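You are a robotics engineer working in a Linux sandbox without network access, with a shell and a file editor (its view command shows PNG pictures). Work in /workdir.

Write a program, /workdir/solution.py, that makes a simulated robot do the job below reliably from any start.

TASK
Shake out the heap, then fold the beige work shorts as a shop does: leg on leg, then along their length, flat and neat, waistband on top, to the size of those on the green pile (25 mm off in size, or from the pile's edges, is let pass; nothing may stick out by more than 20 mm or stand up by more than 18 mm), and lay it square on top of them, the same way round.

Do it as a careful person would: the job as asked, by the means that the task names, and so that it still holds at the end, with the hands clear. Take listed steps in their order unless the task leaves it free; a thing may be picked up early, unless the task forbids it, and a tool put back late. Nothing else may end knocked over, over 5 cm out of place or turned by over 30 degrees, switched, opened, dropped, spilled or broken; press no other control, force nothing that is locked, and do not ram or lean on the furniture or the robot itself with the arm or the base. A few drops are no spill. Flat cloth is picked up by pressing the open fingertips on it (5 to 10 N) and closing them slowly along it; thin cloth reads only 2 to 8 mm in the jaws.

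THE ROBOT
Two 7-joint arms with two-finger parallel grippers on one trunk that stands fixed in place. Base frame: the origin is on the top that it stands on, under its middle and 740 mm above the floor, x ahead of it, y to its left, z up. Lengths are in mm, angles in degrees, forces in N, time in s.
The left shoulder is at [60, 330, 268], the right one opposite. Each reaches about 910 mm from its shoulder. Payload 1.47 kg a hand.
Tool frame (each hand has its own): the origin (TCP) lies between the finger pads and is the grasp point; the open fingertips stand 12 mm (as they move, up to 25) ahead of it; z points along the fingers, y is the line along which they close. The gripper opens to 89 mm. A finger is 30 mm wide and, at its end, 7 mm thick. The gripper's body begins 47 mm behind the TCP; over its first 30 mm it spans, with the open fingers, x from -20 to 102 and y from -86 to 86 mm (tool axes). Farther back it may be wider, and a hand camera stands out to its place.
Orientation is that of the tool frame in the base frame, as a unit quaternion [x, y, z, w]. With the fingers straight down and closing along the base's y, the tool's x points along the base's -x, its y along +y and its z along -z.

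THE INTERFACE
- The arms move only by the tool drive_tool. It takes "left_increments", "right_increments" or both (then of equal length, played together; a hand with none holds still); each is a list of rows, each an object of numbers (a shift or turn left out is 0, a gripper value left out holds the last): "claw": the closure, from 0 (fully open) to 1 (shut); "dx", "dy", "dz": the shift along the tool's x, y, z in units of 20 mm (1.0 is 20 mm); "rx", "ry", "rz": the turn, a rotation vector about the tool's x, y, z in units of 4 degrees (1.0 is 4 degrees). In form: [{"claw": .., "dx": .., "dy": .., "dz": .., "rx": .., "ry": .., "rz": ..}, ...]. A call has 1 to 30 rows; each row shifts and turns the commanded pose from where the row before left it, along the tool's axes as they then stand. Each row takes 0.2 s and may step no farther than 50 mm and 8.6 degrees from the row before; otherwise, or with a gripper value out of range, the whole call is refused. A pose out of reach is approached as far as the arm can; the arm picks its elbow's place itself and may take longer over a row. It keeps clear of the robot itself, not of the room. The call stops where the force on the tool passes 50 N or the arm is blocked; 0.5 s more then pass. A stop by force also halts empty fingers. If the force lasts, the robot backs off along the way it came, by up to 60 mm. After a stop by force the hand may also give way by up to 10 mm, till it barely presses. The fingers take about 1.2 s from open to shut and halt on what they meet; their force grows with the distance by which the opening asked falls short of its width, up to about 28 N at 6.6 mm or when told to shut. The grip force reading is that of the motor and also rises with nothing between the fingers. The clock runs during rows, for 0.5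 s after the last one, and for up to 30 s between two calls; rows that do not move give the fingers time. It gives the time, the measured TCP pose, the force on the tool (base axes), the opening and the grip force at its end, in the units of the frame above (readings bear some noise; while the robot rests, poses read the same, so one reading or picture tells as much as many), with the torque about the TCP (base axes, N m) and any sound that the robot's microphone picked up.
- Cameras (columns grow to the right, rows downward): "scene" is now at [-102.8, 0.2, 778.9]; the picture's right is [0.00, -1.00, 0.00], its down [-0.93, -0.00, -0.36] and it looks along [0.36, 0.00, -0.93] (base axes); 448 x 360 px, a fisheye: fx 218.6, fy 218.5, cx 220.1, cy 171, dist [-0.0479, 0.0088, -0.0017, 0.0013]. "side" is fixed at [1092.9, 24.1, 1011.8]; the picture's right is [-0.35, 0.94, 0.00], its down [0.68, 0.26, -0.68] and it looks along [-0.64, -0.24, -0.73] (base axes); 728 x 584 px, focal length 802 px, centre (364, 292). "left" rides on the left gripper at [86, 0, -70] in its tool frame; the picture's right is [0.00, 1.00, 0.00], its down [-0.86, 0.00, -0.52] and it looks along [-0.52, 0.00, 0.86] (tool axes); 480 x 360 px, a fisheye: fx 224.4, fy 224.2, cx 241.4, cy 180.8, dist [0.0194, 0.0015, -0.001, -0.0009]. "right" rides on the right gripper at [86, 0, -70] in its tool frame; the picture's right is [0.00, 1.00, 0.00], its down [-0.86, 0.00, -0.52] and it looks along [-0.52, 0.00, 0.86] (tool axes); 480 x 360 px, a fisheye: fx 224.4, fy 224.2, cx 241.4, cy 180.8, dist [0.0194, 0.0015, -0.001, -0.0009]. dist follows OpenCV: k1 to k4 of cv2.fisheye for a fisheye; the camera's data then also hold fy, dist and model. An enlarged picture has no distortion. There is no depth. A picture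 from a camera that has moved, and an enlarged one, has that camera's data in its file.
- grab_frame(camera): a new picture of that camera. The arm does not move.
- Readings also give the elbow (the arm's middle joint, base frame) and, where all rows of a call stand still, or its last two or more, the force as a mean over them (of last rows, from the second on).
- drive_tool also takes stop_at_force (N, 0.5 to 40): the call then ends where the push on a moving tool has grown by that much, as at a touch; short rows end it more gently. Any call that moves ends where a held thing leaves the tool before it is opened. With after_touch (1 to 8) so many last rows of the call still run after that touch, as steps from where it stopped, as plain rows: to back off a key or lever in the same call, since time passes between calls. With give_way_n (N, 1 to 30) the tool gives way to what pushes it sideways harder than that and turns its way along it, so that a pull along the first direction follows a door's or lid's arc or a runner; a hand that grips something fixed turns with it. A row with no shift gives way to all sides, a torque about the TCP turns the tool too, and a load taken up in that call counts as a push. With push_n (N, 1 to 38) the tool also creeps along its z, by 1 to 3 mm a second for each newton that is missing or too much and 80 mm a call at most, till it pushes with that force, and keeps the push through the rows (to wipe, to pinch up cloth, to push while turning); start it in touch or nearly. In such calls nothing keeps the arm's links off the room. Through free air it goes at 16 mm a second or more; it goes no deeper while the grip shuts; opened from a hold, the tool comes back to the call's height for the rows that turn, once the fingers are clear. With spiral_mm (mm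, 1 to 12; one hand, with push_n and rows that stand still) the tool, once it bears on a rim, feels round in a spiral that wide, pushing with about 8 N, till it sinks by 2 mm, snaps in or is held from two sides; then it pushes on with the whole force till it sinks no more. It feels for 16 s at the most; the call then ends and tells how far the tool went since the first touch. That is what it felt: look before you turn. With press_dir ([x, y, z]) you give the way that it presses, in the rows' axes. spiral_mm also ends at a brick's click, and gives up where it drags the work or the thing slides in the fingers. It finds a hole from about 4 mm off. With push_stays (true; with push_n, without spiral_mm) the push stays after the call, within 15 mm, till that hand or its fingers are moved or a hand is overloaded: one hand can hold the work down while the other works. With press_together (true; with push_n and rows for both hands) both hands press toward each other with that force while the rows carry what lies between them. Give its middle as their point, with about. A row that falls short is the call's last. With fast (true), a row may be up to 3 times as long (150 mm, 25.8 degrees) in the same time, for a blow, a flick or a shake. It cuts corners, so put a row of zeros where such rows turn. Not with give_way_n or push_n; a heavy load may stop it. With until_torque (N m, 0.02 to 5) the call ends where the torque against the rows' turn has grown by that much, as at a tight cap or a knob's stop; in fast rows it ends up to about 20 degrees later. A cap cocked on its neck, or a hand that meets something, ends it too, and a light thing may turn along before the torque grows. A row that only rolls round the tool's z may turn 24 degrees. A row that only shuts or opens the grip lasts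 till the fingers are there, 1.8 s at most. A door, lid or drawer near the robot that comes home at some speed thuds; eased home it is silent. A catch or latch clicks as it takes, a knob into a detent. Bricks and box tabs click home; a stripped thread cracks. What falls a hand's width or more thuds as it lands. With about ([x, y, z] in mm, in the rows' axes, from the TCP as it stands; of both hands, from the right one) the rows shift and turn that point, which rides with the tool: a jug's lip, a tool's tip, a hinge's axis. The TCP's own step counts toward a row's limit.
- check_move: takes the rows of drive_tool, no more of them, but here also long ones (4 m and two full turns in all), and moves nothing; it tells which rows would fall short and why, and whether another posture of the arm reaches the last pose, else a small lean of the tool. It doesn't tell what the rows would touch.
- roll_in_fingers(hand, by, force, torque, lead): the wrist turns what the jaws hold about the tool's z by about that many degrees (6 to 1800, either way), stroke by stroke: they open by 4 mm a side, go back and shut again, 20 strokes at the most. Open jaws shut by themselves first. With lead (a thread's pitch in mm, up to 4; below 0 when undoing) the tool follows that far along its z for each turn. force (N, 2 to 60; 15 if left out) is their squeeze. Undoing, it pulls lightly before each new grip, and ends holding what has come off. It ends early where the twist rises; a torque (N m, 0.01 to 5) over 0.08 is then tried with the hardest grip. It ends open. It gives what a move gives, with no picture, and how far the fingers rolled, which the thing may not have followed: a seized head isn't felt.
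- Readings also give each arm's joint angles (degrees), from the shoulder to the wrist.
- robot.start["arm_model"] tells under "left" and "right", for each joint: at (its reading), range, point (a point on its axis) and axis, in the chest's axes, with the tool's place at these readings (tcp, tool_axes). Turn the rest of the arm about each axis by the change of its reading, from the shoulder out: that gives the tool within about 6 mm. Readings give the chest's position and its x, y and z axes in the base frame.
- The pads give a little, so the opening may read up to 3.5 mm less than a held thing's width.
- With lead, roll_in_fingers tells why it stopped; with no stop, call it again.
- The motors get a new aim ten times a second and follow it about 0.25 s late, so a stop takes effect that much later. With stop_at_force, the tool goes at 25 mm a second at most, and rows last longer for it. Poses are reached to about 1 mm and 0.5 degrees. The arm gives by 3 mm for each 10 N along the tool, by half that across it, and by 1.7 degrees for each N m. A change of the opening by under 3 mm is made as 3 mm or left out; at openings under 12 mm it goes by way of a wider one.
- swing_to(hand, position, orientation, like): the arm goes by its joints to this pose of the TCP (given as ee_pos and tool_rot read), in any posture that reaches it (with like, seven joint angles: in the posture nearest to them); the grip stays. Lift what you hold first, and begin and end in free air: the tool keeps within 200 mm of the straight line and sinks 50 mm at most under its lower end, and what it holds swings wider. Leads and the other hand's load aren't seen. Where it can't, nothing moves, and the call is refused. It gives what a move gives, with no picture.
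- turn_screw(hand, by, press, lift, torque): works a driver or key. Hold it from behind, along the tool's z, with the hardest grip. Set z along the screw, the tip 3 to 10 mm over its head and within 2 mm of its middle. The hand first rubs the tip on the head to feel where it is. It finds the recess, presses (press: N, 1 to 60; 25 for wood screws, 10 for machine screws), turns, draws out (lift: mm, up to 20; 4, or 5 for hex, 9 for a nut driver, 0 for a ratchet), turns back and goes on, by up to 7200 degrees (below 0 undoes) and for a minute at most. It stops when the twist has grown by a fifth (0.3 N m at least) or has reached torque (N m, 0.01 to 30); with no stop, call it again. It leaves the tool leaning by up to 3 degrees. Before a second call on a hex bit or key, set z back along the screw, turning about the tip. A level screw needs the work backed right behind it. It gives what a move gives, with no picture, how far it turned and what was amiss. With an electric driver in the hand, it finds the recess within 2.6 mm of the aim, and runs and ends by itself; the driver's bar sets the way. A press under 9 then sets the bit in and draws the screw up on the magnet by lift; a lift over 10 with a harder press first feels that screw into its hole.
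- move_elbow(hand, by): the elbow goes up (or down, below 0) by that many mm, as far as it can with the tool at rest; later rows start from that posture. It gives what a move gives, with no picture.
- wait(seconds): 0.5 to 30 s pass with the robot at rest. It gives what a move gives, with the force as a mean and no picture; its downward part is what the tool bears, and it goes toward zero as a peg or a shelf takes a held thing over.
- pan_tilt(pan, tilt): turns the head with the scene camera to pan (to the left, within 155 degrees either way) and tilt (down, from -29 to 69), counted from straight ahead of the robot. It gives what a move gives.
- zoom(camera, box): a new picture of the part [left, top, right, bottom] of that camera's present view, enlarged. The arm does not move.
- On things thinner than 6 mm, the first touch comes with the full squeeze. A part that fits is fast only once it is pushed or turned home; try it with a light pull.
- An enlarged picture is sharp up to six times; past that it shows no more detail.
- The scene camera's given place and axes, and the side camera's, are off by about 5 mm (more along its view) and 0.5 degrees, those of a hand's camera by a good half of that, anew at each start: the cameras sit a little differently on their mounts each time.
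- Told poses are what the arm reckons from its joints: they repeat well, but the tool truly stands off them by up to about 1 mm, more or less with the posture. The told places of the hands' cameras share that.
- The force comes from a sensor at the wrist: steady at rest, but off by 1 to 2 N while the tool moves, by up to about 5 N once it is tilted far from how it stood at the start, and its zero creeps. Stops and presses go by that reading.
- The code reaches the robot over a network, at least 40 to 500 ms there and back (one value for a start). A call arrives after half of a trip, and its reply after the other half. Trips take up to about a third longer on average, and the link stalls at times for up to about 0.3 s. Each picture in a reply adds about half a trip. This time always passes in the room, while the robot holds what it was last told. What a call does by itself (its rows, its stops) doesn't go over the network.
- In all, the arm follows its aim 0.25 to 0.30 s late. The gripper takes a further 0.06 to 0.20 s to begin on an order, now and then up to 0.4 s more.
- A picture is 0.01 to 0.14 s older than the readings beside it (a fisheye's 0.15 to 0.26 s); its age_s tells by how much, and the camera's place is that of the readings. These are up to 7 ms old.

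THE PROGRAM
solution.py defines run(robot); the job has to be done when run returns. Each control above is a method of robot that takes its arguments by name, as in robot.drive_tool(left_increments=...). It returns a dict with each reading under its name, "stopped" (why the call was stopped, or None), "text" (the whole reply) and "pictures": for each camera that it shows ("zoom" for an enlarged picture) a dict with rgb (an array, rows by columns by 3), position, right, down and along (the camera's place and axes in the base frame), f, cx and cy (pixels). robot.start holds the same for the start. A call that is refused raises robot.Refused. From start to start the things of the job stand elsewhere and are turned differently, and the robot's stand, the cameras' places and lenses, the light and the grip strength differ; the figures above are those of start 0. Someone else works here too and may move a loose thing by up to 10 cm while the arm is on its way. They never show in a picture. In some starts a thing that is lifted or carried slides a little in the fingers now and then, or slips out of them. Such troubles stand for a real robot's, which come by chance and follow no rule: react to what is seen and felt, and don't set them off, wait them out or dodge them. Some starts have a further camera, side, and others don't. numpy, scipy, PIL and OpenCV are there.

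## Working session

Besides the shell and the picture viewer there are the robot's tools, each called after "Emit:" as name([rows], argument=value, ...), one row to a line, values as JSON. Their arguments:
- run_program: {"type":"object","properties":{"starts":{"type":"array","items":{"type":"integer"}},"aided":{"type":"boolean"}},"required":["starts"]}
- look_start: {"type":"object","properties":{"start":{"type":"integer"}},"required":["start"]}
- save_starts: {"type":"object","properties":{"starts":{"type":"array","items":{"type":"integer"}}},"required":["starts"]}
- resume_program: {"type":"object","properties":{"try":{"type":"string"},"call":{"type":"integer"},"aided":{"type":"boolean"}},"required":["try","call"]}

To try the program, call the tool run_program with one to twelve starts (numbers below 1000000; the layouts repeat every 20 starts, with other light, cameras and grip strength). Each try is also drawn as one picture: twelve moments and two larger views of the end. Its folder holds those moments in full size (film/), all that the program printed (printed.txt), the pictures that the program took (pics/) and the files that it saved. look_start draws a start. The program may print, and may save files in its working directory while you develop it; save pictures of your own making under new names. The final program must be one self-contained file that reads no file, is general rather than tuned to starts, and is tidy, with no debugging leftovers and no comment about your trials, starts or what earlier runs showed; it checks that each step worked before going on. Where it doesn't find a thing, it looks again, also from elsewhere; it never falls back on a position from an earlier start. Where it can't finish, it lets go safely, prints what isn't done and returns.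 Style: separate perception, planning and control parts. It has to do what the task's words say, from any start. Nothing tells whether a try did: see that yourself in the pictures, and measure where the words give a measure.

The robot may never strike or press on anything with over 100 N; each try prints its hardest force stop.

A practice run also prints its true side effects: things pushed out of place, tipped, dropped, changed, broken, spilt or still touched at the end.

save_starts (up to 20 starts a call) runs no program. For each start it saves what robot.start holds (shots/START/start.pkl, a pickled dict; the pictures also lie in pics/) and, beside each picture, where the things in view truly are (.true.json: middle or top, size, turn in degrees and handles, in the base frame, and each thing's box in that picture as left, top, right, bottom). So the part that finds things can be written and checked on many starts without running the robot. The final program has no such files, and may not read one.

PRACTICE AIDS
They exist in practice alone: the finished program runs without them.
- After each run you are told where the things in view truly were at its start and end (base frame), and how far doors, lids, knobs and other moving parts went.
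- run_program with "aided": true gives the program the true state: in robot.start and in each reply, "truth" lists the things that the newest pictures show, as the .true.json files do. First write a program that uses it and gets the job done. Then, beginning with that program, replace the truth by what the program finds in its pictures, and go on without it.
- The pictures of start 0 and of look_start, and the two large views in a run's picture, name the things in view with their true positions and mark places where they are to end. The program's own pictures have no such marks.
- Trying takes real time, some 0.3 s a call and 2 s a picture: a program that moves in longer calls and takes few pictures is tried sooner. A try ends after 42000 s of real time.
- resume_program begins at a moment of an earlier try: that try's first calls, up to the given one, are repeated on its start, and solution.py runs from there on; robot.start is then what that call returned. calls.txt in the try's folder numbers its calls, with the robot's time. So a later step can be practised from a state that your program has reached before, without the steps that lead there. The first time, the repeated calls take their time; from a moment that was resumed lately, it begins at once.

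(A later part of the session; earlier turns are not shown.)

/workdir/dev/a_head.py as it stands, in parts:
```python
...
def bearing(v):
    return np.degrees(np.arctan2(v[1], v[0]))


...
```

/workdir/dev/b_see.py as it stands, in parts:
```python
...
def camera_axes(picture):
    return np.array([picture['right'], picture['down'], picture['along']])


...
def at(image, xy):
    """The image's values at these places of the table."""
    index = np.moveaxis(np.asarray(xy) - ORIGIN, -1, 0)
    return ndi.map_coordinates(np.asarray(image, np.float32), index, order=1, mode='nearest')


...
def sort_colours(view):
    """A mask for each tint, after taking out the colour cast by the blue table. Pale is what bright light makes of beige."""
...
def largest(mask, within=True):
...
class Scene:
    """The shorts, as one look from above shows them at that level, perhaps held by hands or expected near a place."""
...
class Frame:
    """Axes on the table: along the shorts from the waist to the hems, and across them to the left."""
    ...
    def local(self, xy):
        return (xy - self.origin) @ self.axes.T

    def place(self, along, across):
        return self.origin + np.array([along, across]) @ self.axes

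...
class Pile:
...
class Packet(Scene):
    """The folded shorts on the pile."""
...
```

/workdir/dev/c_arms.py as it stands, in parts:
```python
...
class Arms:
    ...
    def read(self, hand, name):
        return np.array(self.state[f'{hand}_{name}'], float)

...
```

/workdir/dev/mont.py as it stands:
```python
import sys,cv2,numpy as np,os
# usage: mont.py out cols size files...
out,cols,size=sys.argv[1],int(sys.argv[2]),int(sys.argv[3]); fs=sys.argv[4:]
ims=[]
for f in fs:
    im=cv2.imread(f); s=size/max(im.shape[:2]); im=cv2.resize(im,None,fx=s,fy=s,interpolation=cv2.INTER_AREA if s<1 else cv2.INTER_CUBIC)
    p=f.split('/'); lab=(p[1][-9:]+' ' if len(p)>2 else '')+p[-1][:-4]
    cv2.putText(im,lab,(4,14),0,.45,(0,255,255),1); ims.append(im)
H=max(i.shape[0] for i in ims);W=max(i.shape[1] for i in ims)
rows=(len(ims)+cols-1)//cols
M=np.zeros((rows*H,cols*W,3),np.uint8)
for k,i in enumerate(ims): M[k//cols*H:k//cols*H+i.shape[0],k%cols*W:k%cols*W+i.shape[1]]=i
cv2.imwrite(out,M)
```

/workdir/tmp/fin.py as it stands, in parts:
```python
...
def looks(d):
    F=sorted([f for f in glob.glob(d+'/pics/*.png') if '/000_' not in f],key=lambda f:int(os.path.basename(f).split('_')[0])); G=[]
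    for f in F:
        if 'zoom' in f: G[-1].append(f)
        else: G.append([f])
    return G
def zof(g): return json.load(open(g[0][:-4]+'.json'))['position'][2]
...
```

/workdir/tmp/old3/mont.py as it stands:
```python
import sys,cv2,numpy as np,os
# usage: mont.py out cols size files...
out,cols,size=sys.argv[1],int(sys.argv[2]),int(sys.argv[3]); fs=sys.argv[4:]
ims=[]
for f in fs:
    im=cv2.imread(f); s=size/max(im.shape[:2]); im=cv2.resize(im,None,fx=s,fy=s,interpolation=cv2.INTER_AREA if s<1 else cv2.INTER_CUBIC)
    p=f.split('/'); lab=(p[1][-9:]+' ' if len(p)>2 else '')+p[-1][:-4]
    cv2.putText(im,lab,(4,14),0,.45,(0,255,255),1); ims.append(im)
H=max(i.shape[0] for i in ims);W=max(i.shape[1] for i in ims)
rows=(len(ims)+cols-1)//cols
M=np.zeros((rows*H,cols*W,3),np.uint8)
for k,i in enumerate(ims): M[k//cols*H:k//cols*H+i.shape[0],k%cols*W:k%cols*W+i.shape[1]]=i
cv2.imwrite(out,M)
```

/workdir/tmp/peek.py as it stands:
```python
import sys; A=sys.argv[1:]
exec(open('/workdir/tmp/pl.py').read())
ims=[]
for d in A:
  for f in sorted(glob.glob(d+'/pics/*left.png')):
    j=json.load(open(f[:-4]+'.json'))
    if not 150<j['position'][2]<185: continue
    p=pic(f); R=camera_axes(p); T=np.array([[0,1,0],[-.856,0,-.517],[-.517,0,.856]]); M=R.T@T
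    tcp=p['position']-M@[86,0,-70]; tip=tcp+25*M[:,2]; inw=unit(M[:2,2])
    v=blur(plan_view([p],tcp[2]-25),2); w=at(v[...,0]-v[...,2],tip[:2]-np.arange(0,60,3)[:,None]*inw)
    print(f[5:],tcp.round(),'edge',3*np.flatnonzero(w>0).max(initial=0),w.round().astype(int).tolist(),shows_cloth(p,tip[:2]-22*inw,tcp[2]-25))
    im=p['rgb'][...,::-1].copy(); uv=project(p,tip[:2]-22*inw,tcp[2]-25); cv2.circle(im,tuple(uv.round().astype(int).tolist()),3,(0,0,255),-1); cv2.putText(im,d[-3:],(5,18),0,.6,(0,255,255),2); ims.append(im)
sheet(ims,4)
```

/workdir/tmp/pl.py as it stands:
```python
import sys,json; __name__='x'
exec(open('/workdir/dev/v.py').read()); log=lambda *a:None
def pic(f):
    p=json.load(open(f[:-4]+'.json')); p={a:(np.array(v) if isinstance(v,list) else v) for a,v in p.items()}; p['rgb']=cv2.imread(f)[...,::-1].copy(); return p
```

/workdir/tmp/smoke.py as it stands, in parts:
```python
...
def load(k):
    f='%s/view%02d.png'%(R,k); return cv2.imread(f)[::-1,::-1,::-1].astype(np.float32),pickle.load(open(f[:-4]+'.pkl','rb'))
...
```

Emit:
run_program(starts=[180,181,182,183,184,185,186,187,188,189,190,191])

```text
start 180: the program ran to its end; ended at 343 s after 162 calls; force stops 0; side effects: none; picture: runs/061_start180/film.png
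truly, at the start (base frame, mm): beige work shorts middle [409.0, -185.0, 30.0], its own corners (two of the hem, then the upper outer ends) [[458.0, -198.0, 1.0], [464.0, -87.0, 1.0], [350.0, -54.0, 4.0], [312.0, -192.0, 3.0]], the middle of its top edge [394.0, -102.0, 1.0], 19% lying open
truly, at the end (base frame, mm): beige work shorts middle [473.0, 477.0, 41.0], its own corners (two of the hem, then the upper outer ends) [[410.0, 628.0, 34.0], [376.0, 634.0, 41.0], [337.0, 537.0, 37.0], [332.0, 514.0, 44.0]], the middle of its top edge [347.0, 352.0, 34.0], 32% lying open; folded green shorts middle [455.0, 492.0, 24.0], turned 93.0 degrees; duster middle [216.0, 554.0, 19.0], its own corners [[301.0, 502.0, 7.0], [231.0, 561.0, 1.0], [246.0, 603.0, 25.0], [134.0, 445.0, 2.0]], 28% lying open; folded green shorts middle [463.0, 492.0, 8.0], turned 90.0 degrees
The shorts lie folded on the pile, 7 mm off its edges or size at most, and stand up by 11 mm.

start 181: the program ran to its end; ended at 401 s after 204 calls; force stops 0; side effects: none; picture: runs/061_start181/film.png
truly, at the start (base frame, mm): beige work shorts middle [344.0, -260.0, 30.0], its own corners (two of the hem, then the upper outer ends) [[394.0, -266.0, 1.0], [384.0, -155.0, 1.0], [267.0, -138.0, 4.0], [248.0, -281.0, 3.0]], the middle of its top edge [317.0, -180.0, 1.0], 19% lying open
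truly, at the end (base frame, mm): beige work shorts middle [399.0, 425.0, 42.0], its own corners (two of the hem, then the upper outer ends) [[350.0, 578.0, 34.0], [314.0, 577.0, 43.0], [273.0, 495.0, 35.0], [265.0, 484.0, 48.0]], the middle of its top edge [261.0, 319.0, 33.0], 31% lying open; folded green shorts middle [385.0, 450.0, 24.0], turned 85.0 degrees; folded green shorts middle [392.0, 445.0, 8.0], turned 82.0 degrees; duster middle [116.0, 554.0, 19.0], its own corners [[198.0, 500.0, 4.0], [130.0, 561.0, 1.0], [146.0, 602.0, 25.0], [34.0, 445.0, 2.0]], 28% lying open
The shorts lie folded on the pile, 10 mm off its edges or size at most, and stand up by 11 mm.

start 182: the program ran to its end; ended at 427 s after 199 calls; force stops 0; side effects: none; picture: runs/061_start182/film.png
truly, at the start (base frame, mm): beige work shorts middle [338.0, -270.0, 30.0], its own corners (two of the hem, then the upper outer ends) [[388.0, -273.0, 1.0], [369.0, -163.0, 1.0], [251.0, -155.0, 4.0], [244.0, -299.0, 3.0]], the middle of its top edge [304.0, -193.0, 1.0], 19% lying open
truly, at the end (base frame, mm): beige work shorts middle [400.0, 406.0, 41.0], its own corners (two of the hem, then the upper outer ends) [[337.0, 542.0, 34.0], [312.0, 550.0, 47.0], [238.0, 452.0, 42.0], [254.0, 440.0, 49.0]], the middle of its top edge [258.0, 278.0, 33.0], 31% lying open; folded green shorts middle [390.0, 431.0, 24.0], turned 95.0 degrees; folded green shorts middle [397.0, 431.0, 8.0], turned 92.0 degrees; duster middle [116.0, 554.0, 19.0], its own corners [[198.0, 500.0, 4.0], [130.0, 561.0, 1.0], [146.0, 603.0, 25.0], [34.0, 445.0, 2.0]], 28% lying open
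The shorts lie folded on the pile, 15 mm off its edges or size at most, and stand up by 10 mm.

start 183: the program ran to its end; ended at 353 s after 184 calls; force stops 0; side effects: none; picture: runs/061_start183/film.png
truly, at the start (base frame, mm): beige work shorts middle [380.0, -256.0, 30.0], its own corners (two of the hem, then the upper outer ends) [[428.0, -271.0, 1.0], [439.0, -160.0, 1.0], [327.0, -122.0, 4.0], [282.0, -258.0, 3.0]], the middle of its top edge [369.0, -172.0, 1.0], 19% lying open
truly, at the end (base frame, mm): beige work shorts middle [392.0, 395.0, 42.0], its own corners (two of the hem, then the upper outer ends) [[317.0, 537.0, 33.0], [291.0, 533.0, 47.0], [243.0, 440.0, 37.0], [254.0, 428.0, 50.0]], the middle of its top edge [272.0, 268.0, 34.0], 30% lying open; folded green shorts middle [384.0, 418.0, 24.0], turned 95.0 degrees; folded green shorts middle [391.0, 418.0, 8.0], turned 92.0 degrees; duster middle [116.0, 554.0, 19.0], its own corners [[198.0, 500.0, 4.0], [130.0, 561.0, 1.0], [146.0, 602.0, 25.0], [34.0, 445.0, 2.0]], 28% lying open
The shorts lie folded on the pile, 8 mm off its edges or size at most, and stand up by 11 mm.

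start 184: the program ran to its end; ended at 358 s after 160 calls; force stops 0; side effects: none; picture: runs/061_start184/film.png
truly, at the start (base frame, mm): beige work shorts middle [516.0, -269.0, 30.0], its own corners (two of the hem, then the upper outer ends) [[565.0, -280.0, 1.0], [564.0, -168.0, 1.0], [449.0, -142.0, 4.0], [419.0, -283.0, 3.0]], the middle of its top edge [495.0, -188.0, 1.0], 19% lying open
truly, at the end (base frame, mm): beige work shorts middle [479.0, 483.0, 41.0], its own corners (two of the hem, then the upper outer ends) [[403.0, 629.0, 34.0], [375.0, 624.0, 45.0], [339.0, 539.0, 40.0], [333.0, 505.0, 49.0]], the middle of its top edge [354.0, 355.0, 33.0], 31% lying open; folded green shorts middle [465.0, 500.0, 24.0], turned 97.0 degrees; duster middle [216.0, 554.0, 19.0], its own corners [[298.0, 500.0, 4.0], [230.0, 561.0, 1.0], [246.0, 603.0, 25.0], [134.0, 445.0, 2.0]], 28% lying open; folded green shorts middle [472.0, 498.0, 8.0], turned 95.0 degrees
The shorts lie folded on the pile, 6 mm off its edges or size at most, and stand up by 11 mm.

start 185: the program ran to its end; ended at 409 s after 208 calls; force stops 0; side effects: none; picture: runs/061_start185/film.png
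truly, at the start (base frame, mm): beige work shorts middle [480.0, -251.0, 30.0], its own corners (two of the hem, then the upper outer ends) [[523.0, -277.0, 1.0], [560.0, -172.0, 1.0], [460.0, -109.0, 4.0], [385.0, -231.0, 3.0]], the middle of its top edge [489.0, -167.0, 1.0], 19% lying open
truly, at the end (base frame, mm): beige work shorts middle [494.0, 440.0, 41.0], its own corners (two of the hem, then the upper outer ends) [[438.0, 594.0, 34.0], [414.0, 599.0, 45.0], [343.0, 500.0, 41.0], [358.0, 484.0, 51.0]], the middle of its top edge [346.0, 318.0, 37.0], 31% lying open; duster middle [216.0, 554.0, 19.0], its own corners [[298.0, 500.0, 4.0], [230.0, 561.0, 1.0], [246.0, 603.0, 25.0], [134.0, 445.0, 2.0]], 28% lying open; folded green shorts middle [486.0, 466.0, 24.0], turned 90.0 degrees; folded green shorts middle [494.0, 468.0, 8.0], turned 88.0 degrees
The shorts lie folded on the pile, 7 mm off its edges or size at most, and stand up by 10 mm.

start 186: the program ran to its end; ended at 338 s after 156 calls; force stops 0; side effects: none; picture: runs/061_start186/film.png
truly, at the start (base frame, mm): beige work shorts middle [464.0, -184.0, 30.0], its own corners (two of the hem, then the upper outer ends) [[506.0, -211.0, 1.0], [546.0, -107.0, 1.0], [448.0, -41.0, 4.0], [369.0, -161.0, 3.0]], the middle of its top edge [475.0, -100.0, 1.0], 19% lying open
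truly, at the end (base frame, mm): beige work shorts middle [457.0, 391.0, 41.0], its own corners (two of the hem, then the upper outer ends) [[379.0, 539.0, 34.0], [357.0, 533.0, 44.0], [300.0, 433.0, 34.0], [314.0, 420.0, 50.0]], the middle of its top edge [330.0, 269.0, 34.0], 31% lying open; folded green shorts middle [455.0, 410.0, 24.0], turned 95.0 degrees; duster middle [216.0, 554.0, 19.0], its own corners [[298.0, 500.0, 4.0], [230.0, 561.0, 1.0], [246.0, 603.0, 25.0], [134.0, 445.0, 2.0]], 28% lying open; folded green shorts middle [462.0, 408.0, 8.0], turned 93.0 degrees
The shorts lie folded on the pile, 13 mm off its edges or size at most, and stand up by 10 mm.

start 187: the program ran to its end; ended at 311 s after 159 calls; force stops 0; side effects: none; picture: runs/061_start187/film.png
truly, at the start (base frame, mm): beige work shorts middle [451.0, -267.0, 30.0], its own corners (two of the hem, then the upper outer ends) [[499.0, -255.0, 1.0], [451.0, -154.0, 1.0], [335.0, -181.0, 4.0], [369.0, -320.0, 3.0]], the middle of its top edge [397.0, -201.0, 1.0], 19% lying open
truly, at the end (base frame, mm): beige work shorts middle [484.0, 360.0, 42.0], its own corners (two of the hem, then the upper outer ends) [[425.0, 511.0, 34.0], [394.0, 512.0, 46.0], [346.0, 413.0, 34.0], [339.0, 400.0, 47.0]], the middle of its top edge [351.0, 234.0, 34.0], 31% lying open; duster middle [216.0, 554.0, 19.0], its own corners [[298.0, 500.0, 4.0], [230.0, 561.0, 1.0], [246.0, 603.0, 25.0], [134.0, 445.0, 2.0]], 28% lying open; folded green shorts middle [474.0, 388.0, 24.0], turned 93.0 degrees; folded green shorts middle [482.0, 389.0, 8.0], turned 90.0 degrees
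The shorts lie folded on the pile, 9 mm off its edges or size at most, and stand up by 11 mm.

start 188: the program ran to its end; ended at 349 s after 159 calls; force stops 0; side effects: none; picture: runs/061_start188/film.png
truly, at the start (base frame, mm): beige work shorts middle [472.0, -211.0, 30.0], its own corners (two of the hem, then the upper outer ends) [[521.0, -218.0, 1.0], [515.0, -107.0, 1.0], [398.0, -87.0, 4.0], [376.0, -229.0, 3.0]], the middle of its top edge [447.0, -130.0, 1.0], 19% lying open
truly, at the end (base frame, mm): beige work shorts middle [509.0, 393.0, 42.0], its own corners (two of the hem, then the upper outer ends) [[446.0, 537.0, 34.0], [410.0, 545.0, 39.0], [386.0, 452.0, 39.0], [365.0, 433.0, 43.0]], the middle of its top edge [372.0, 273.0, 34.0], 30% lying open; duster middle [216.0, 554.0, 19.0], its own corners [[298.0, 500.0, 4.0], [230.0, 561.0, 1.0], [246.0, 602.0, 25.0], [134.0, 445.0, 2.0]], 28% lying open; folded green shorts middle [501.0, 414.0, 24.0], turned 93.0 degrees; folded green shorts middle [508.0, 414.0, 8.0], turned 91.0 degrees
The shorts lie folded on the pile, 9 mm off its edges or size at most, and stand up by 9 mm.

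start 189: the program ran to its end; ended at 477 s after 217 calls; force stops 0; side effects: none; picture: runs/061_start189/film.png
truly, at the start (base frame, mm): beige work shorts middle [374.0, -210.0, 30.0], its own corners (two of the hem, then the upper outer ends) [[424.0, -211.0, 1.0], [403.0, -101.0, 1.0], [285.0, -96.0, 4.0], [281.0, -240.0, 3.0]], the middle of its top edge [339.0, -133.0, 1.0], 19% lying open
truly, at the end (base frame, mm): beige work shorts middle [380.0, 457.0, 42.0], its own corners (two of the hem, then the upper outer ends) [[312.0, 602.0, 34.0], [273.0, 591.0, 38.0], [256.0, 531.0, 38.0], [251.0, 507.0, 47.0]], the middle of its top edge [254.0, 346.0, 34.0], 30% lying open; folded green shorts middle [368.0, 475.0, 24.0], turned 88.0 degrees; folded green shorts middle [376.0, 473.0, 8.0], turned 85.0 degrees; duster middle [116.0, 554.0, 19.0], its own corners [[198.0, 500.0, 4.0], [130.0, 561.0, 1.0], [146.0, 602.0, 25.0], [34.0, 445.0, 2.0]], 28% lying open
The shorts lie folded on the pile, 14 mm off its edges or size at most, and stand up by 11 mm.

start 190: the program ran to its end; ended at 379 s after 176 calls; force stops 0; side effects: none; picture: runs/061_start190/film.png
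truly, at the start (base frame, mm): beige work shorts middle [449.0, -259.0, 30.0], its own corners (two of the hem, then the upper outer ends) [[498.0, -248.0, 1.0], [453.0, -146.0, 1.0], [337.0, -169.0, 4.0], [366.0, -310.0, 3.0]], the middle of its top edge [398.0, -192.0, 1.0], 19% lying open
truly, at the end (base frame, mm): beige work shorts middle [478.0, 449.0, 43.0], its own corners (two of the hem, then the upper outer ends) [[425.0, 598.0, 48.0], [377.0, 590.0, 42.0], [373.0, 517.0, 46.0], [336.0, 484.0, 42.0]], the middle of its top edge [359.0, 339.0, 33.0], 31% lying open; folded green shorts middle [472.0, 475.0, 24.0], turned 93.0 degrees; duster middle [216.0, 554.0, 19.0], its own corners [[298.0, 500.0, 4.0], [230.0, 561.0, 1.0], [246.0, 603.0, 25.0], [134.0, 445.0, 2.0]], 28% lying open; folded green shorts middle [480.0, 476.0, 8.0], turned 90.0 degrees
The shorts lie folded on the pile, 12 mm off its edges or size at most, and stand up by 10 mm.

start 191: the program ran to its end; ended at 631 s after 275 calls; force stops 0; side effects: none; picture: runs/061_start191/film.png
truly, at the start (base frame, mm): beige work shorts middle [375.0, -180.0, 30.0], its own corners (two of the hem, then the upper outer ends) [[420.0, -200.0, 1.0], [444.0, -91.0, 1.0], [337.0, -41.0, 4.0], [277.0, -172.0, 3.0]], the middle of its top edge [372.0, -96.0, 1.0], 19% lying open
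truly, at the end (base frame, mm): beige work shorts middle [429.0, 400.0, 42.0], its own corners (two of the hem, then the upper outer ends) [[366.0, 554.0, 34.0], [328.0, 543.0, 39.0], [276.0, 447.0, 39.0], [294.0, 442.0, 51.0]], the middle of its top edge [288.0, 268.0, 40.0], 31% lying open; folded green shorts middle [421.0, 422.0, 24.0], turned 91.0 degrees; folded green shorts middle [429.0, 424.0, 8.0], turned 88.0 degrees; duster middle [166.0, 554.0, 19.0], its own corners [[248.0, 500.0, 4.0], [180.0, 561.0, 1.0], [196.0, 603.0, 25.0], [84.0, 445.0, 2.0]], 28% lying open
The shorts lie folded on the pile, 14 mm off its edges or size at most, and stand up by 12 mm.
```

```bash
cd /workdir; python3 tmp/peek.py runs/061_* | sed 's/\[[-0-9, ]*\] \(True\|False\)/\1/'; python3 tmp/fin.py runs/061_*
```

```text
061_start180/pics/144_left.png [429. 203. 101.] edge 9 False
061_start181/pics/170_left.png [438. 199. 100.] edge 6 False
061_start182/pics/170_left.png [460. 183. 101.] edge 3 False
061_start183/pics/167_left.png [463. 167. 100.] edge 6 False
061_start184/pics/143_left.png [436. 203. 100.] edge 15 False
061_start185/pics/142_left.png [433. 203. 100.] edge 6 False
061_start186/pics/139_left.png [468. 164. 101.] edge 12 False
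061_start187/pics/140_left.png [473. 162. 101.] edge 3 False
061_start188/pics/142_left.png [462. 170. 100.] edge 3 False
061_start189/pics/175_left.png [426. 201. 100.] edge 12 False
061_start190/pics/140_left.png [431. 206. 101.] edge 9 False
061_start191/pics/212_left.png [454. 185. 100.] edge 6 False
180 err [5. 0. 7. 7.] size [280. 312.] pile [277. 306.]
181 err [ 9. -1. 10. -9.] size [278. 297.] pile [277. 305.]
182 err [ -8.  -2.   6. -10.] size [291. 297.] pile [276. 305.]
183 err [-2.  0. -0. -8.] size [277. 295.] pile [275. 304.]
184 err [-4.  3.  2. -1.] size [282. 300.] pile [276. 304.]
185 err [-4. -1.  4. -7.] size [285. 300.] pile [277. 306.]
186 err [-13.   6.  -5.  -2.] size [282. 294.] pile [274. 302.]
187 err [-1. -6.  7. -8.] size [284. 303.] pile [276. 304.]
188 err [ 0.  1. -3. -8.] size [273. 296.] pile [276. 304.]
189 err [ 7.  5.  8. -9.] size [280. 293.] pile [278. 307.]
190 err [-9. -5.  3. -6.] size [287. 302.] pile [275. 303.]
191 err [-1.  2. 11. -1.] size [288. 302.] pile [276. 305.]
```

View /workdir/tmp/m.png

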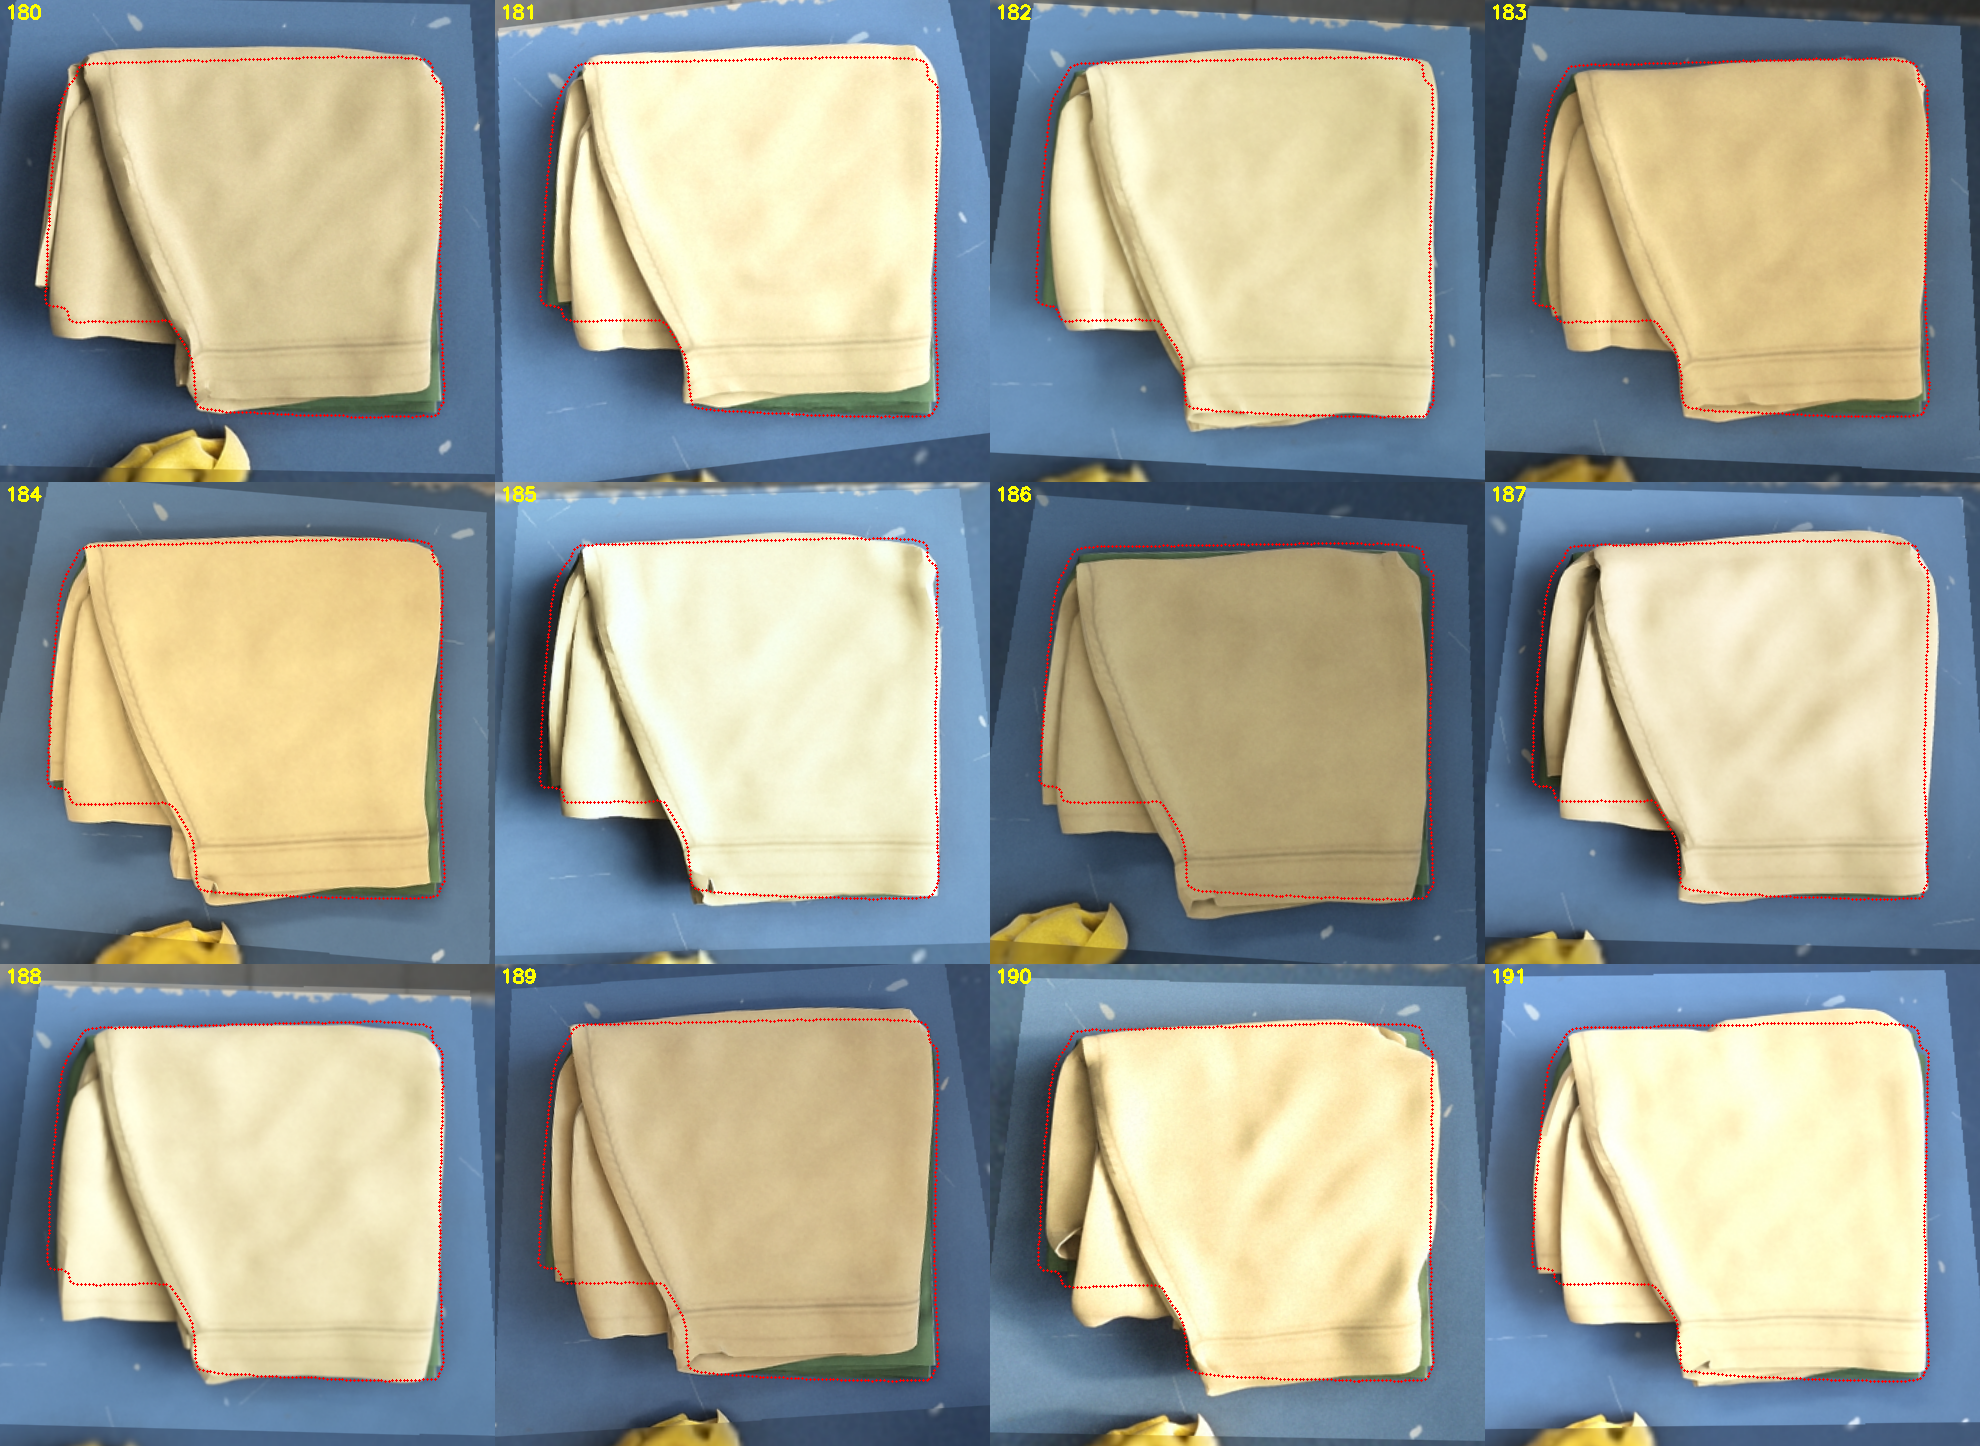

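```bash
cd /workdir; for s in 189 190; do ls runs/061_start$s/pics/*.png | sort -t/ -k4 -n | tail -32 | xargs -n1 basename | tr '\n' ' '; echo; done; python3 dev/mont.py tmp/m.png 3 640 $(for s in 190 189; do ls runs/061_start$s/pics/*zoom.png | sort -t/ -k4 -n | tail -3; done)
```

```text
153_left.png 154_zoom.png 158_right.png 159_zoom.png 160_zoom.png 165_right.png 166_zoom.png 167_left.png 168_zoom.png 175_left.png 187_left.png 188_zoom.png 213_left.png 214_zoom.png 216_left.png 217_zoom.png 219_left.png 220_zoom.png 229_left.png 230_zoom.png 232_left.png 233_zoom.png 235_left.png 236_zoom.png 245_left.png 246_zoom.png 248_left.png 249_zoom.png 251_left.png 252_zoom.png 255_left.png 256_zoom.png 
090_zoom.png 091_zoom.png 096_right.png 097_zoom.png 098_left.png 100_zoom.png 117_left.png 118_zoom.png 123_right.png 124_zoom.png 125_zoom.png 130_right.png 131_zoom.png 132_left.png 133_zoom.png 140_left.png 153_left.png 154_zoom.png 179_left.png 180_zoom.png 182_left.png 183_zoom.png 185_left.png 186_zoom.png 199_left.png 200_zoom.png 202_left.png 203_zoom.png 205_left.png 206_zoom.png 209_left.png 210_zoom.png 
```

View /workdir/tmp/m.png

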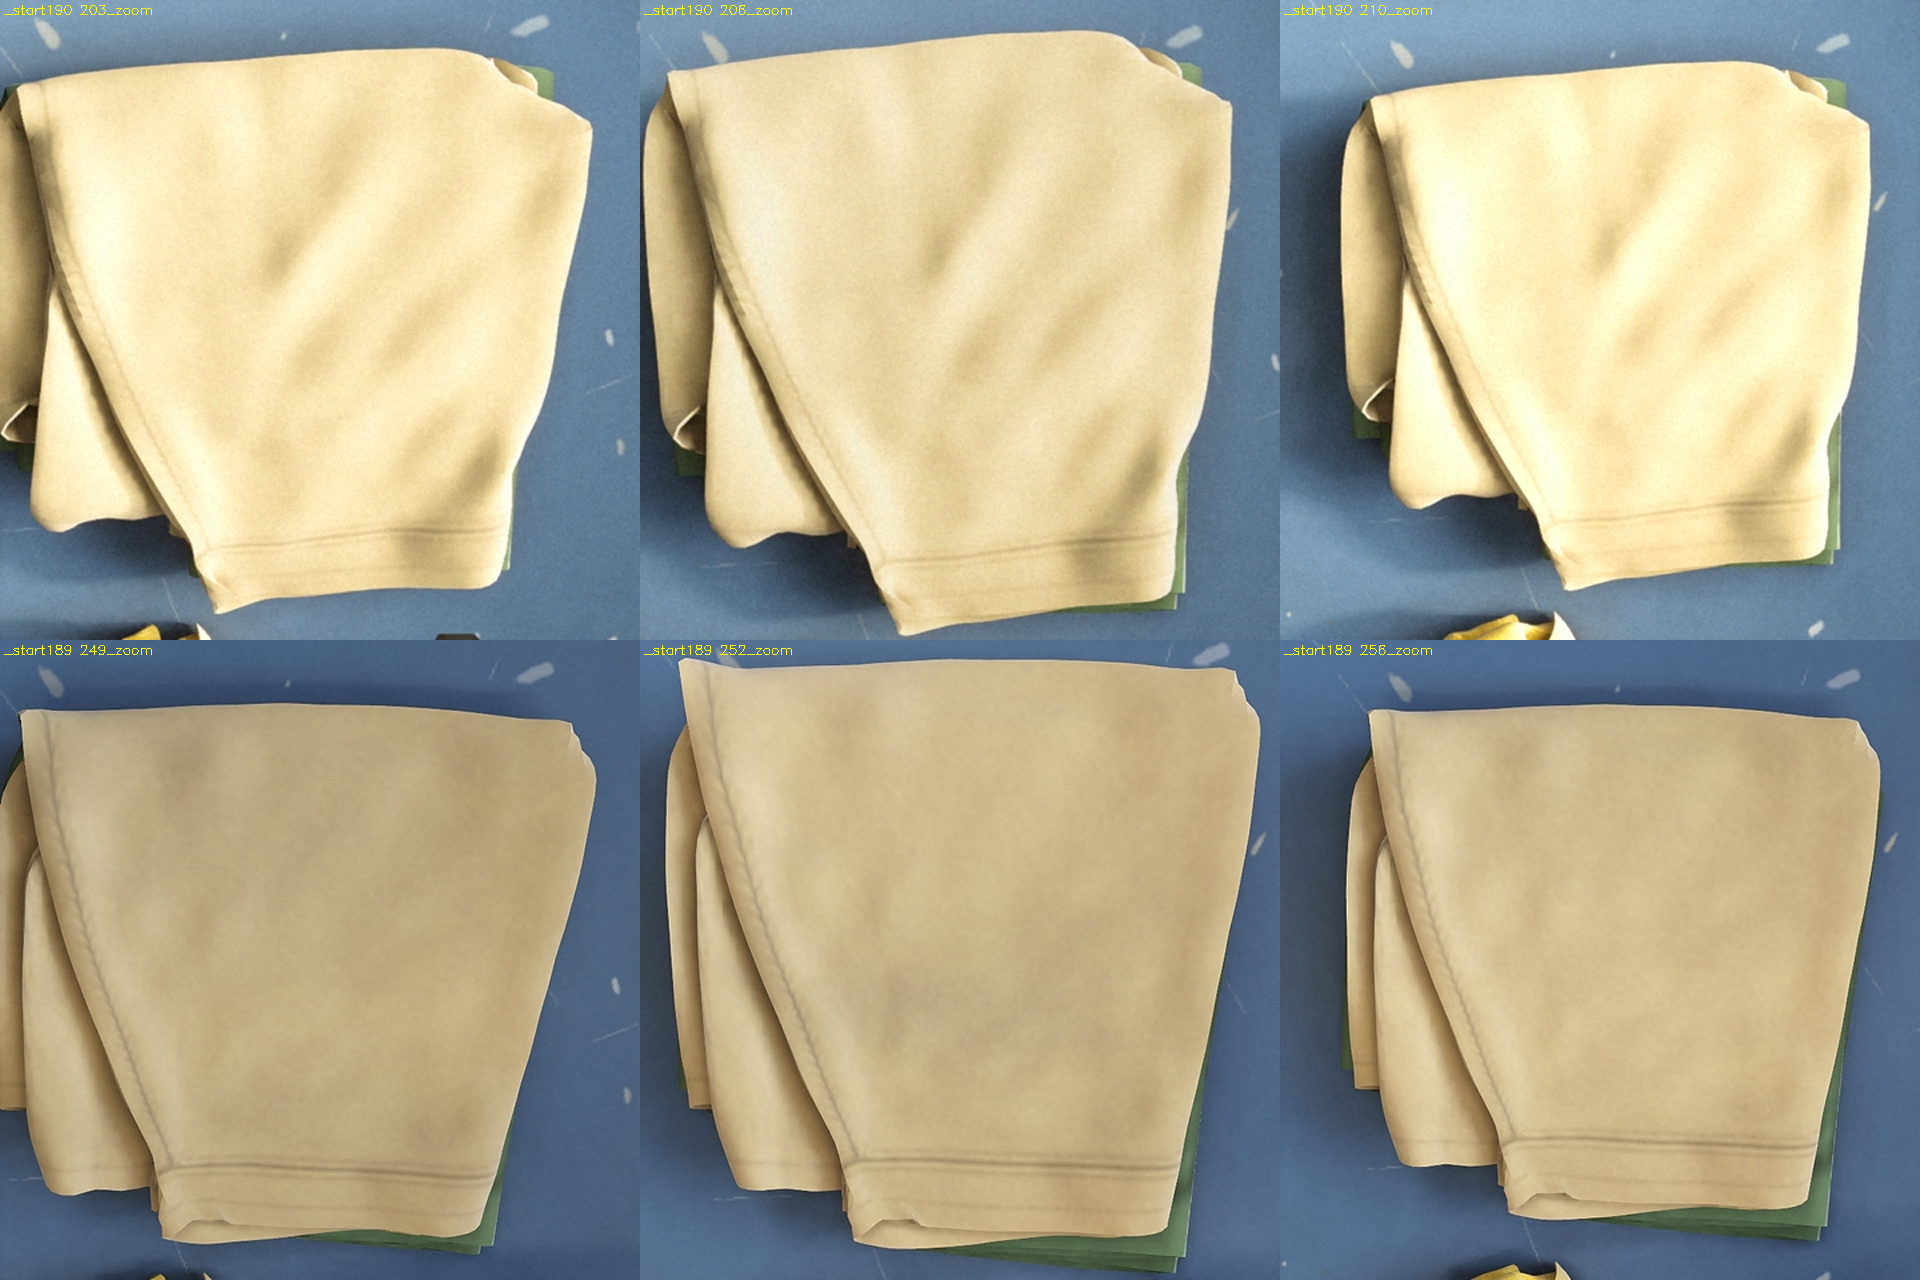

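View /workdir/runs/061_start190/film.png

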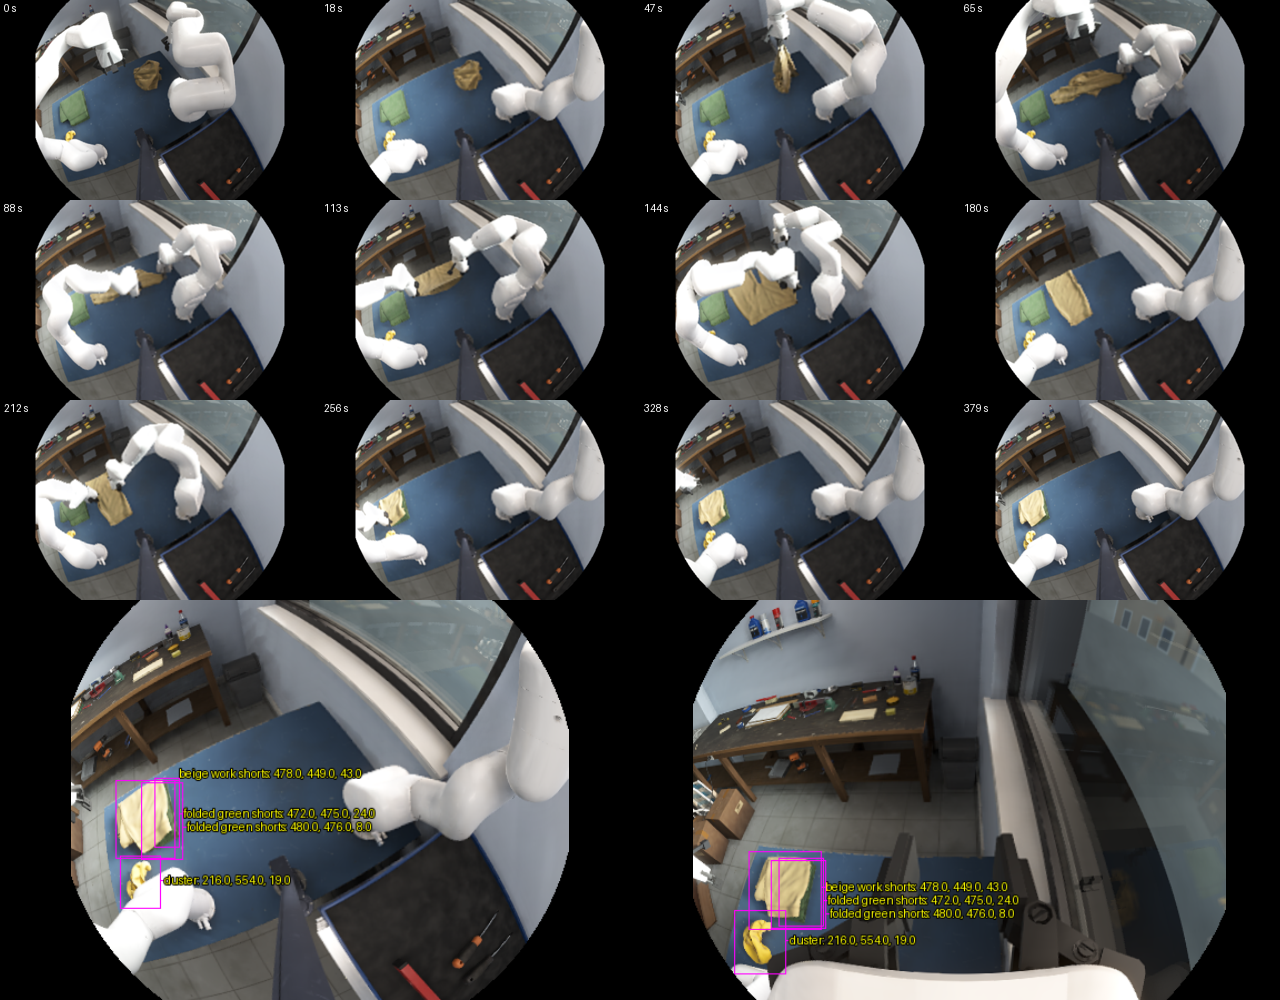

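```bash
cd /workdir; cat > tmp/feat.py <<'E'
import sys; A=sys.argv[1:]
exec(open('/workdir/tmp/fin.py').read().split('ims=[]')[0].split('\n',1)[1])
T=np.array([[0,1,0],[-.856,0,-.517],[-.517,0,.856]])
def tcp(f):
    p=pic(f); M=camera_axes(p).T@T; t=p['position']-M@[86,0,-70]; return t,M
def prof(F,rim,acs,k):
    L=F.local(rim); return np.array([k(L[np.abs(L[:,1]-a)<2,0]) if (np.abs(L[:,1]-a)<2).any() else np.nan for a in acs])
R=[]
for d in A:
    G=looks(d); P_=[g for g in G if 'left' in g[0] and zof(g)>500 and json.load(open(g[0][:-4]+'.json'))['position'][1]>250]
    pile=Pile([pic(f) for f in P_[0]]); P=Packet(pile,[pic(f) for f in P_[-1]]); F=pile.frame
    i=max(k for k,g in enumerate(G) if 'right' in g[0] and zof(g)>500)
    H=Scene([pic(f) for f in G[i]],18)
    gr,gl=[(lambda t,M:(t+M[:,2]*(t[2]-5)/-M[2,2])[:2])(*tcp(G[i+k][0])) for k in (1,2)]
    HF=Frame(gr,bearing(gl-gr)-90); wn=-prof(HF,H.rim,(25,90,160),np.min); hf=prof(HF,H.rim,(50,260),np.max)
    n=prof(F,P.rim,(30,90,160,225,260),np.min)-prof(F,pile.rim,(30,90,160,225,260),np.min); f=prof(F,P.rim,(60,150,240),np.max)-prof(F,pile.rim,(60,150,240),np.max)
    out=ndi.distance_transform_edt(~largest(sort_colours(pile.view)['green'])); o=at(out,P.rim).max()
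    hull=cv2.convexHull(pile.rim.astype(np.float32)); oh=max(-cv2.pointPolygonTest(hull,tuple(map(float,q)),True) for q in P.rim[::3])
    print(d[5:8],d[-3:],'waist',wn,'hem',hf,'dx %4.0f ang %4.1f'%(F.place(35,124)[0]-gl[0],F.angle-HF.angle),'near',n[:3],'notch',n[3:],'far',f,'out %.0f hull %.0f'%(o,oh),flush=True)
    R.append(np.r_[wn,F.place(35,124)[0]-gl[0],F.angle-HF.angle,n,f,o,oh])
R=np.array(R); print('mean',R.mean(0)); print('std',R.std(0)); np.set_printoptions(precision=1,linewidth=200); print(np.corrcoef(R.T)[[5,7,9,11]])
E
python3 tmp/feat.py runs/057_start16[23578] runs/057_start17* runs/061_*
```

```text
057 162 waist [223. 224. 231.] hem [134. 124.] dx -171 ang  3.8 near [ 4.  5. -6.] notch [-10.  -7.] far [ 1.  0. -1.] out 11 hull 7
057 163 waist [214. 226. 234.] hem [131. 111.] dx -177 ang  3.6 near [16.  6. -8.] notch [-10.  -7.] far [12. 11.  8.] out 12 hull 12
057 165 waist [224. 229. 238.] hem [233. 238.] dx  -50 ang -1.4 near [  2.  -2. -12.] notch [-12. -13.] far [ 8.  3. -1.] out 13 hull 12
057 167 waist [220. 229. 237.] hem [218. 212.] dx -109 ang  3.9 near [  8.   2. -11.] notch [-18. -18.] far [ 8.  3. -5.] out 19 hull 11
057 168 waist [218. 224. 235.] hem [235. 239.] dx  -60 ang  2.4 near [12.  6. -6.] notch [-12. -10.] far [7. 8. 1.] out 12 hull 10
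057 170 waist [217. 226. 223.] hem [248. 236.] dx  -51 ang  1.0 near [18.  9. -1.] notch [4. 6.] far [ 9. 16. 12.] out 17 hull 17
057 171 waist [218. 227. 236.] hem [197. 190.] dx -127 ang -0.4 near [20. 17. -0.] notch [-13. -10.] far [19. 18. 12.] out 20 hull 20
057 173 waist [216. 224. 235.] hem [234. 243.] dx  -56 ang  5.4 near [20. 11. -1.] notch [-17. -16.] far [5. 6. 4.] out 24 hull 18
057 175 waist [219. 228. 237.] hem [157. 145.] dx -158 ang  9.8 near [15.  7. -6.] notch [-25. -22.] far [4. 5. 4.] out 25 hull 20
057 176 waist [220. 227. 231.] hem [237. 240.] dx  -72 ang -1.5 near [16.  9.  0.] notch [-11.  -8.] far [10. 10.  4.] out 11 hull 11
057 179 waist [227. 228. 241.] hem [135. 125.] dx -169 ang  6.3 near [  1.  -1. -11.] notch [-24. -22.] far [-12.  -2.   2.] out 26 hull 19
061 180 waist [219. 230. 231.] hem [235. 238.] dx  -68 ang  2.2 near [19. 14.  2.] notch [-15. -10.] far [ 5.  9. 10.] out 16 hull 14
061 181 waist [212. 223. 230.] hem [155. 148.] dx -155 ang -5.1 near [21. 18.  4.] notch [-21. -21.] far [10.  9.  6.] out 22 hull 11
061 182 waist [223. 222. 229.] hem [134. 132.] dx -169 ang  2.8 near [  1.  -1. -12.] notch [-7. -6.] far [4. 7. 1.] out 16 hull 16
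061 183 waist [215. 223. 232.] hem [130. 120.] dx -176 ang  3.2 near [13.  6. -7.] notch [-20. -21.] far [-1. -2. -5.] out 21 hull 11
061 184 waist [221. 227. 230.] hem [227. 242.] dx  -62 ang  5.4 near [ 9.  6. -7.] notch [-15. -13.] far [1. 4. 3.] out 19 hull 11
061 185 waist [224. 229. 230.] hem [229. 233.] dx  -50 ang -0.4 near [ 4.  1. -7.] notch [-12. -11.] far [0. 4. 1.] out 13 hull 9
061 186 waist [217. 222. 233.] hem [235. 236.] dx -114 ang  4.6 near [ -1.  -3. -17.] notch [-23. -22.] far [ -7.  -7. -10.] out 23 hull 20
061 187 waist [219. 223. 230.] hem [236. 203.] dx  -97 ang  1.4 near [ 4.  4. -6.] notch [-19. -13.] far [ 7.  4. -1.] out 19 hull 8
061 188 waist [227. 224. 233.] hem [231. 224.] dx  -65 ang  2.8 near [ 0.  3. -3.] notch [-27. -24.] far [-5. -1. -1.] out 27 hull 25
061 189 waist [217. 229. 227.] hem [163. 146.] dx -164 ang -1.9 near [23. 17.  3.] notch [-38. -41.] far [8. 8. 0.] out 41 hull 20
061 190 waist [221. 226. 230.] hem [235. 240.] dx  -59 ang  0.5 near [  6.   0. -13.] notch [-24. -30.] far [ 2.  2. -2.] out 29 hull 15
061 191 waist [222. 226. 236.] hem [203. 168.] dx -131 ang  2.1 near [ 9.  4. -7.] notch [-28. -30.] far [11.  4. -2.] out 30 hull 16
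mean [ 220.  226.  232. -109.    2.   10.    6.   -6.  -17.  -16.    5.    5.
    2.   20.   14.]
std [ 4.  3.  4. 48.  3.  7.  6.  5.  9. 10.  7.  6.  5.  7.  5.]
[[-0.7  0.2 -0.2 -0.1 -0.3  1.   0.9  0.8  0.   0.   0.6  0.7  0.7  0.1  0. ]
 [-0.4  0.1 -0.4  0.  -0.4  0.8  0.9  1.  -0.   0.   0.5  0.6  0.6  0.1  0.1]
 [-0.1 -0.1 -0.2  0.3  0.   0.  -0.   0.   1.   1.   0.2  0.5  0.5 -0.9 -0.4]
 [-0.4  0.2 -0.3  0.1 -0.4  0.7  0.7  0.6  0.5  0.5  0.8  1.   0.9 -0.2 -0. ]]
```

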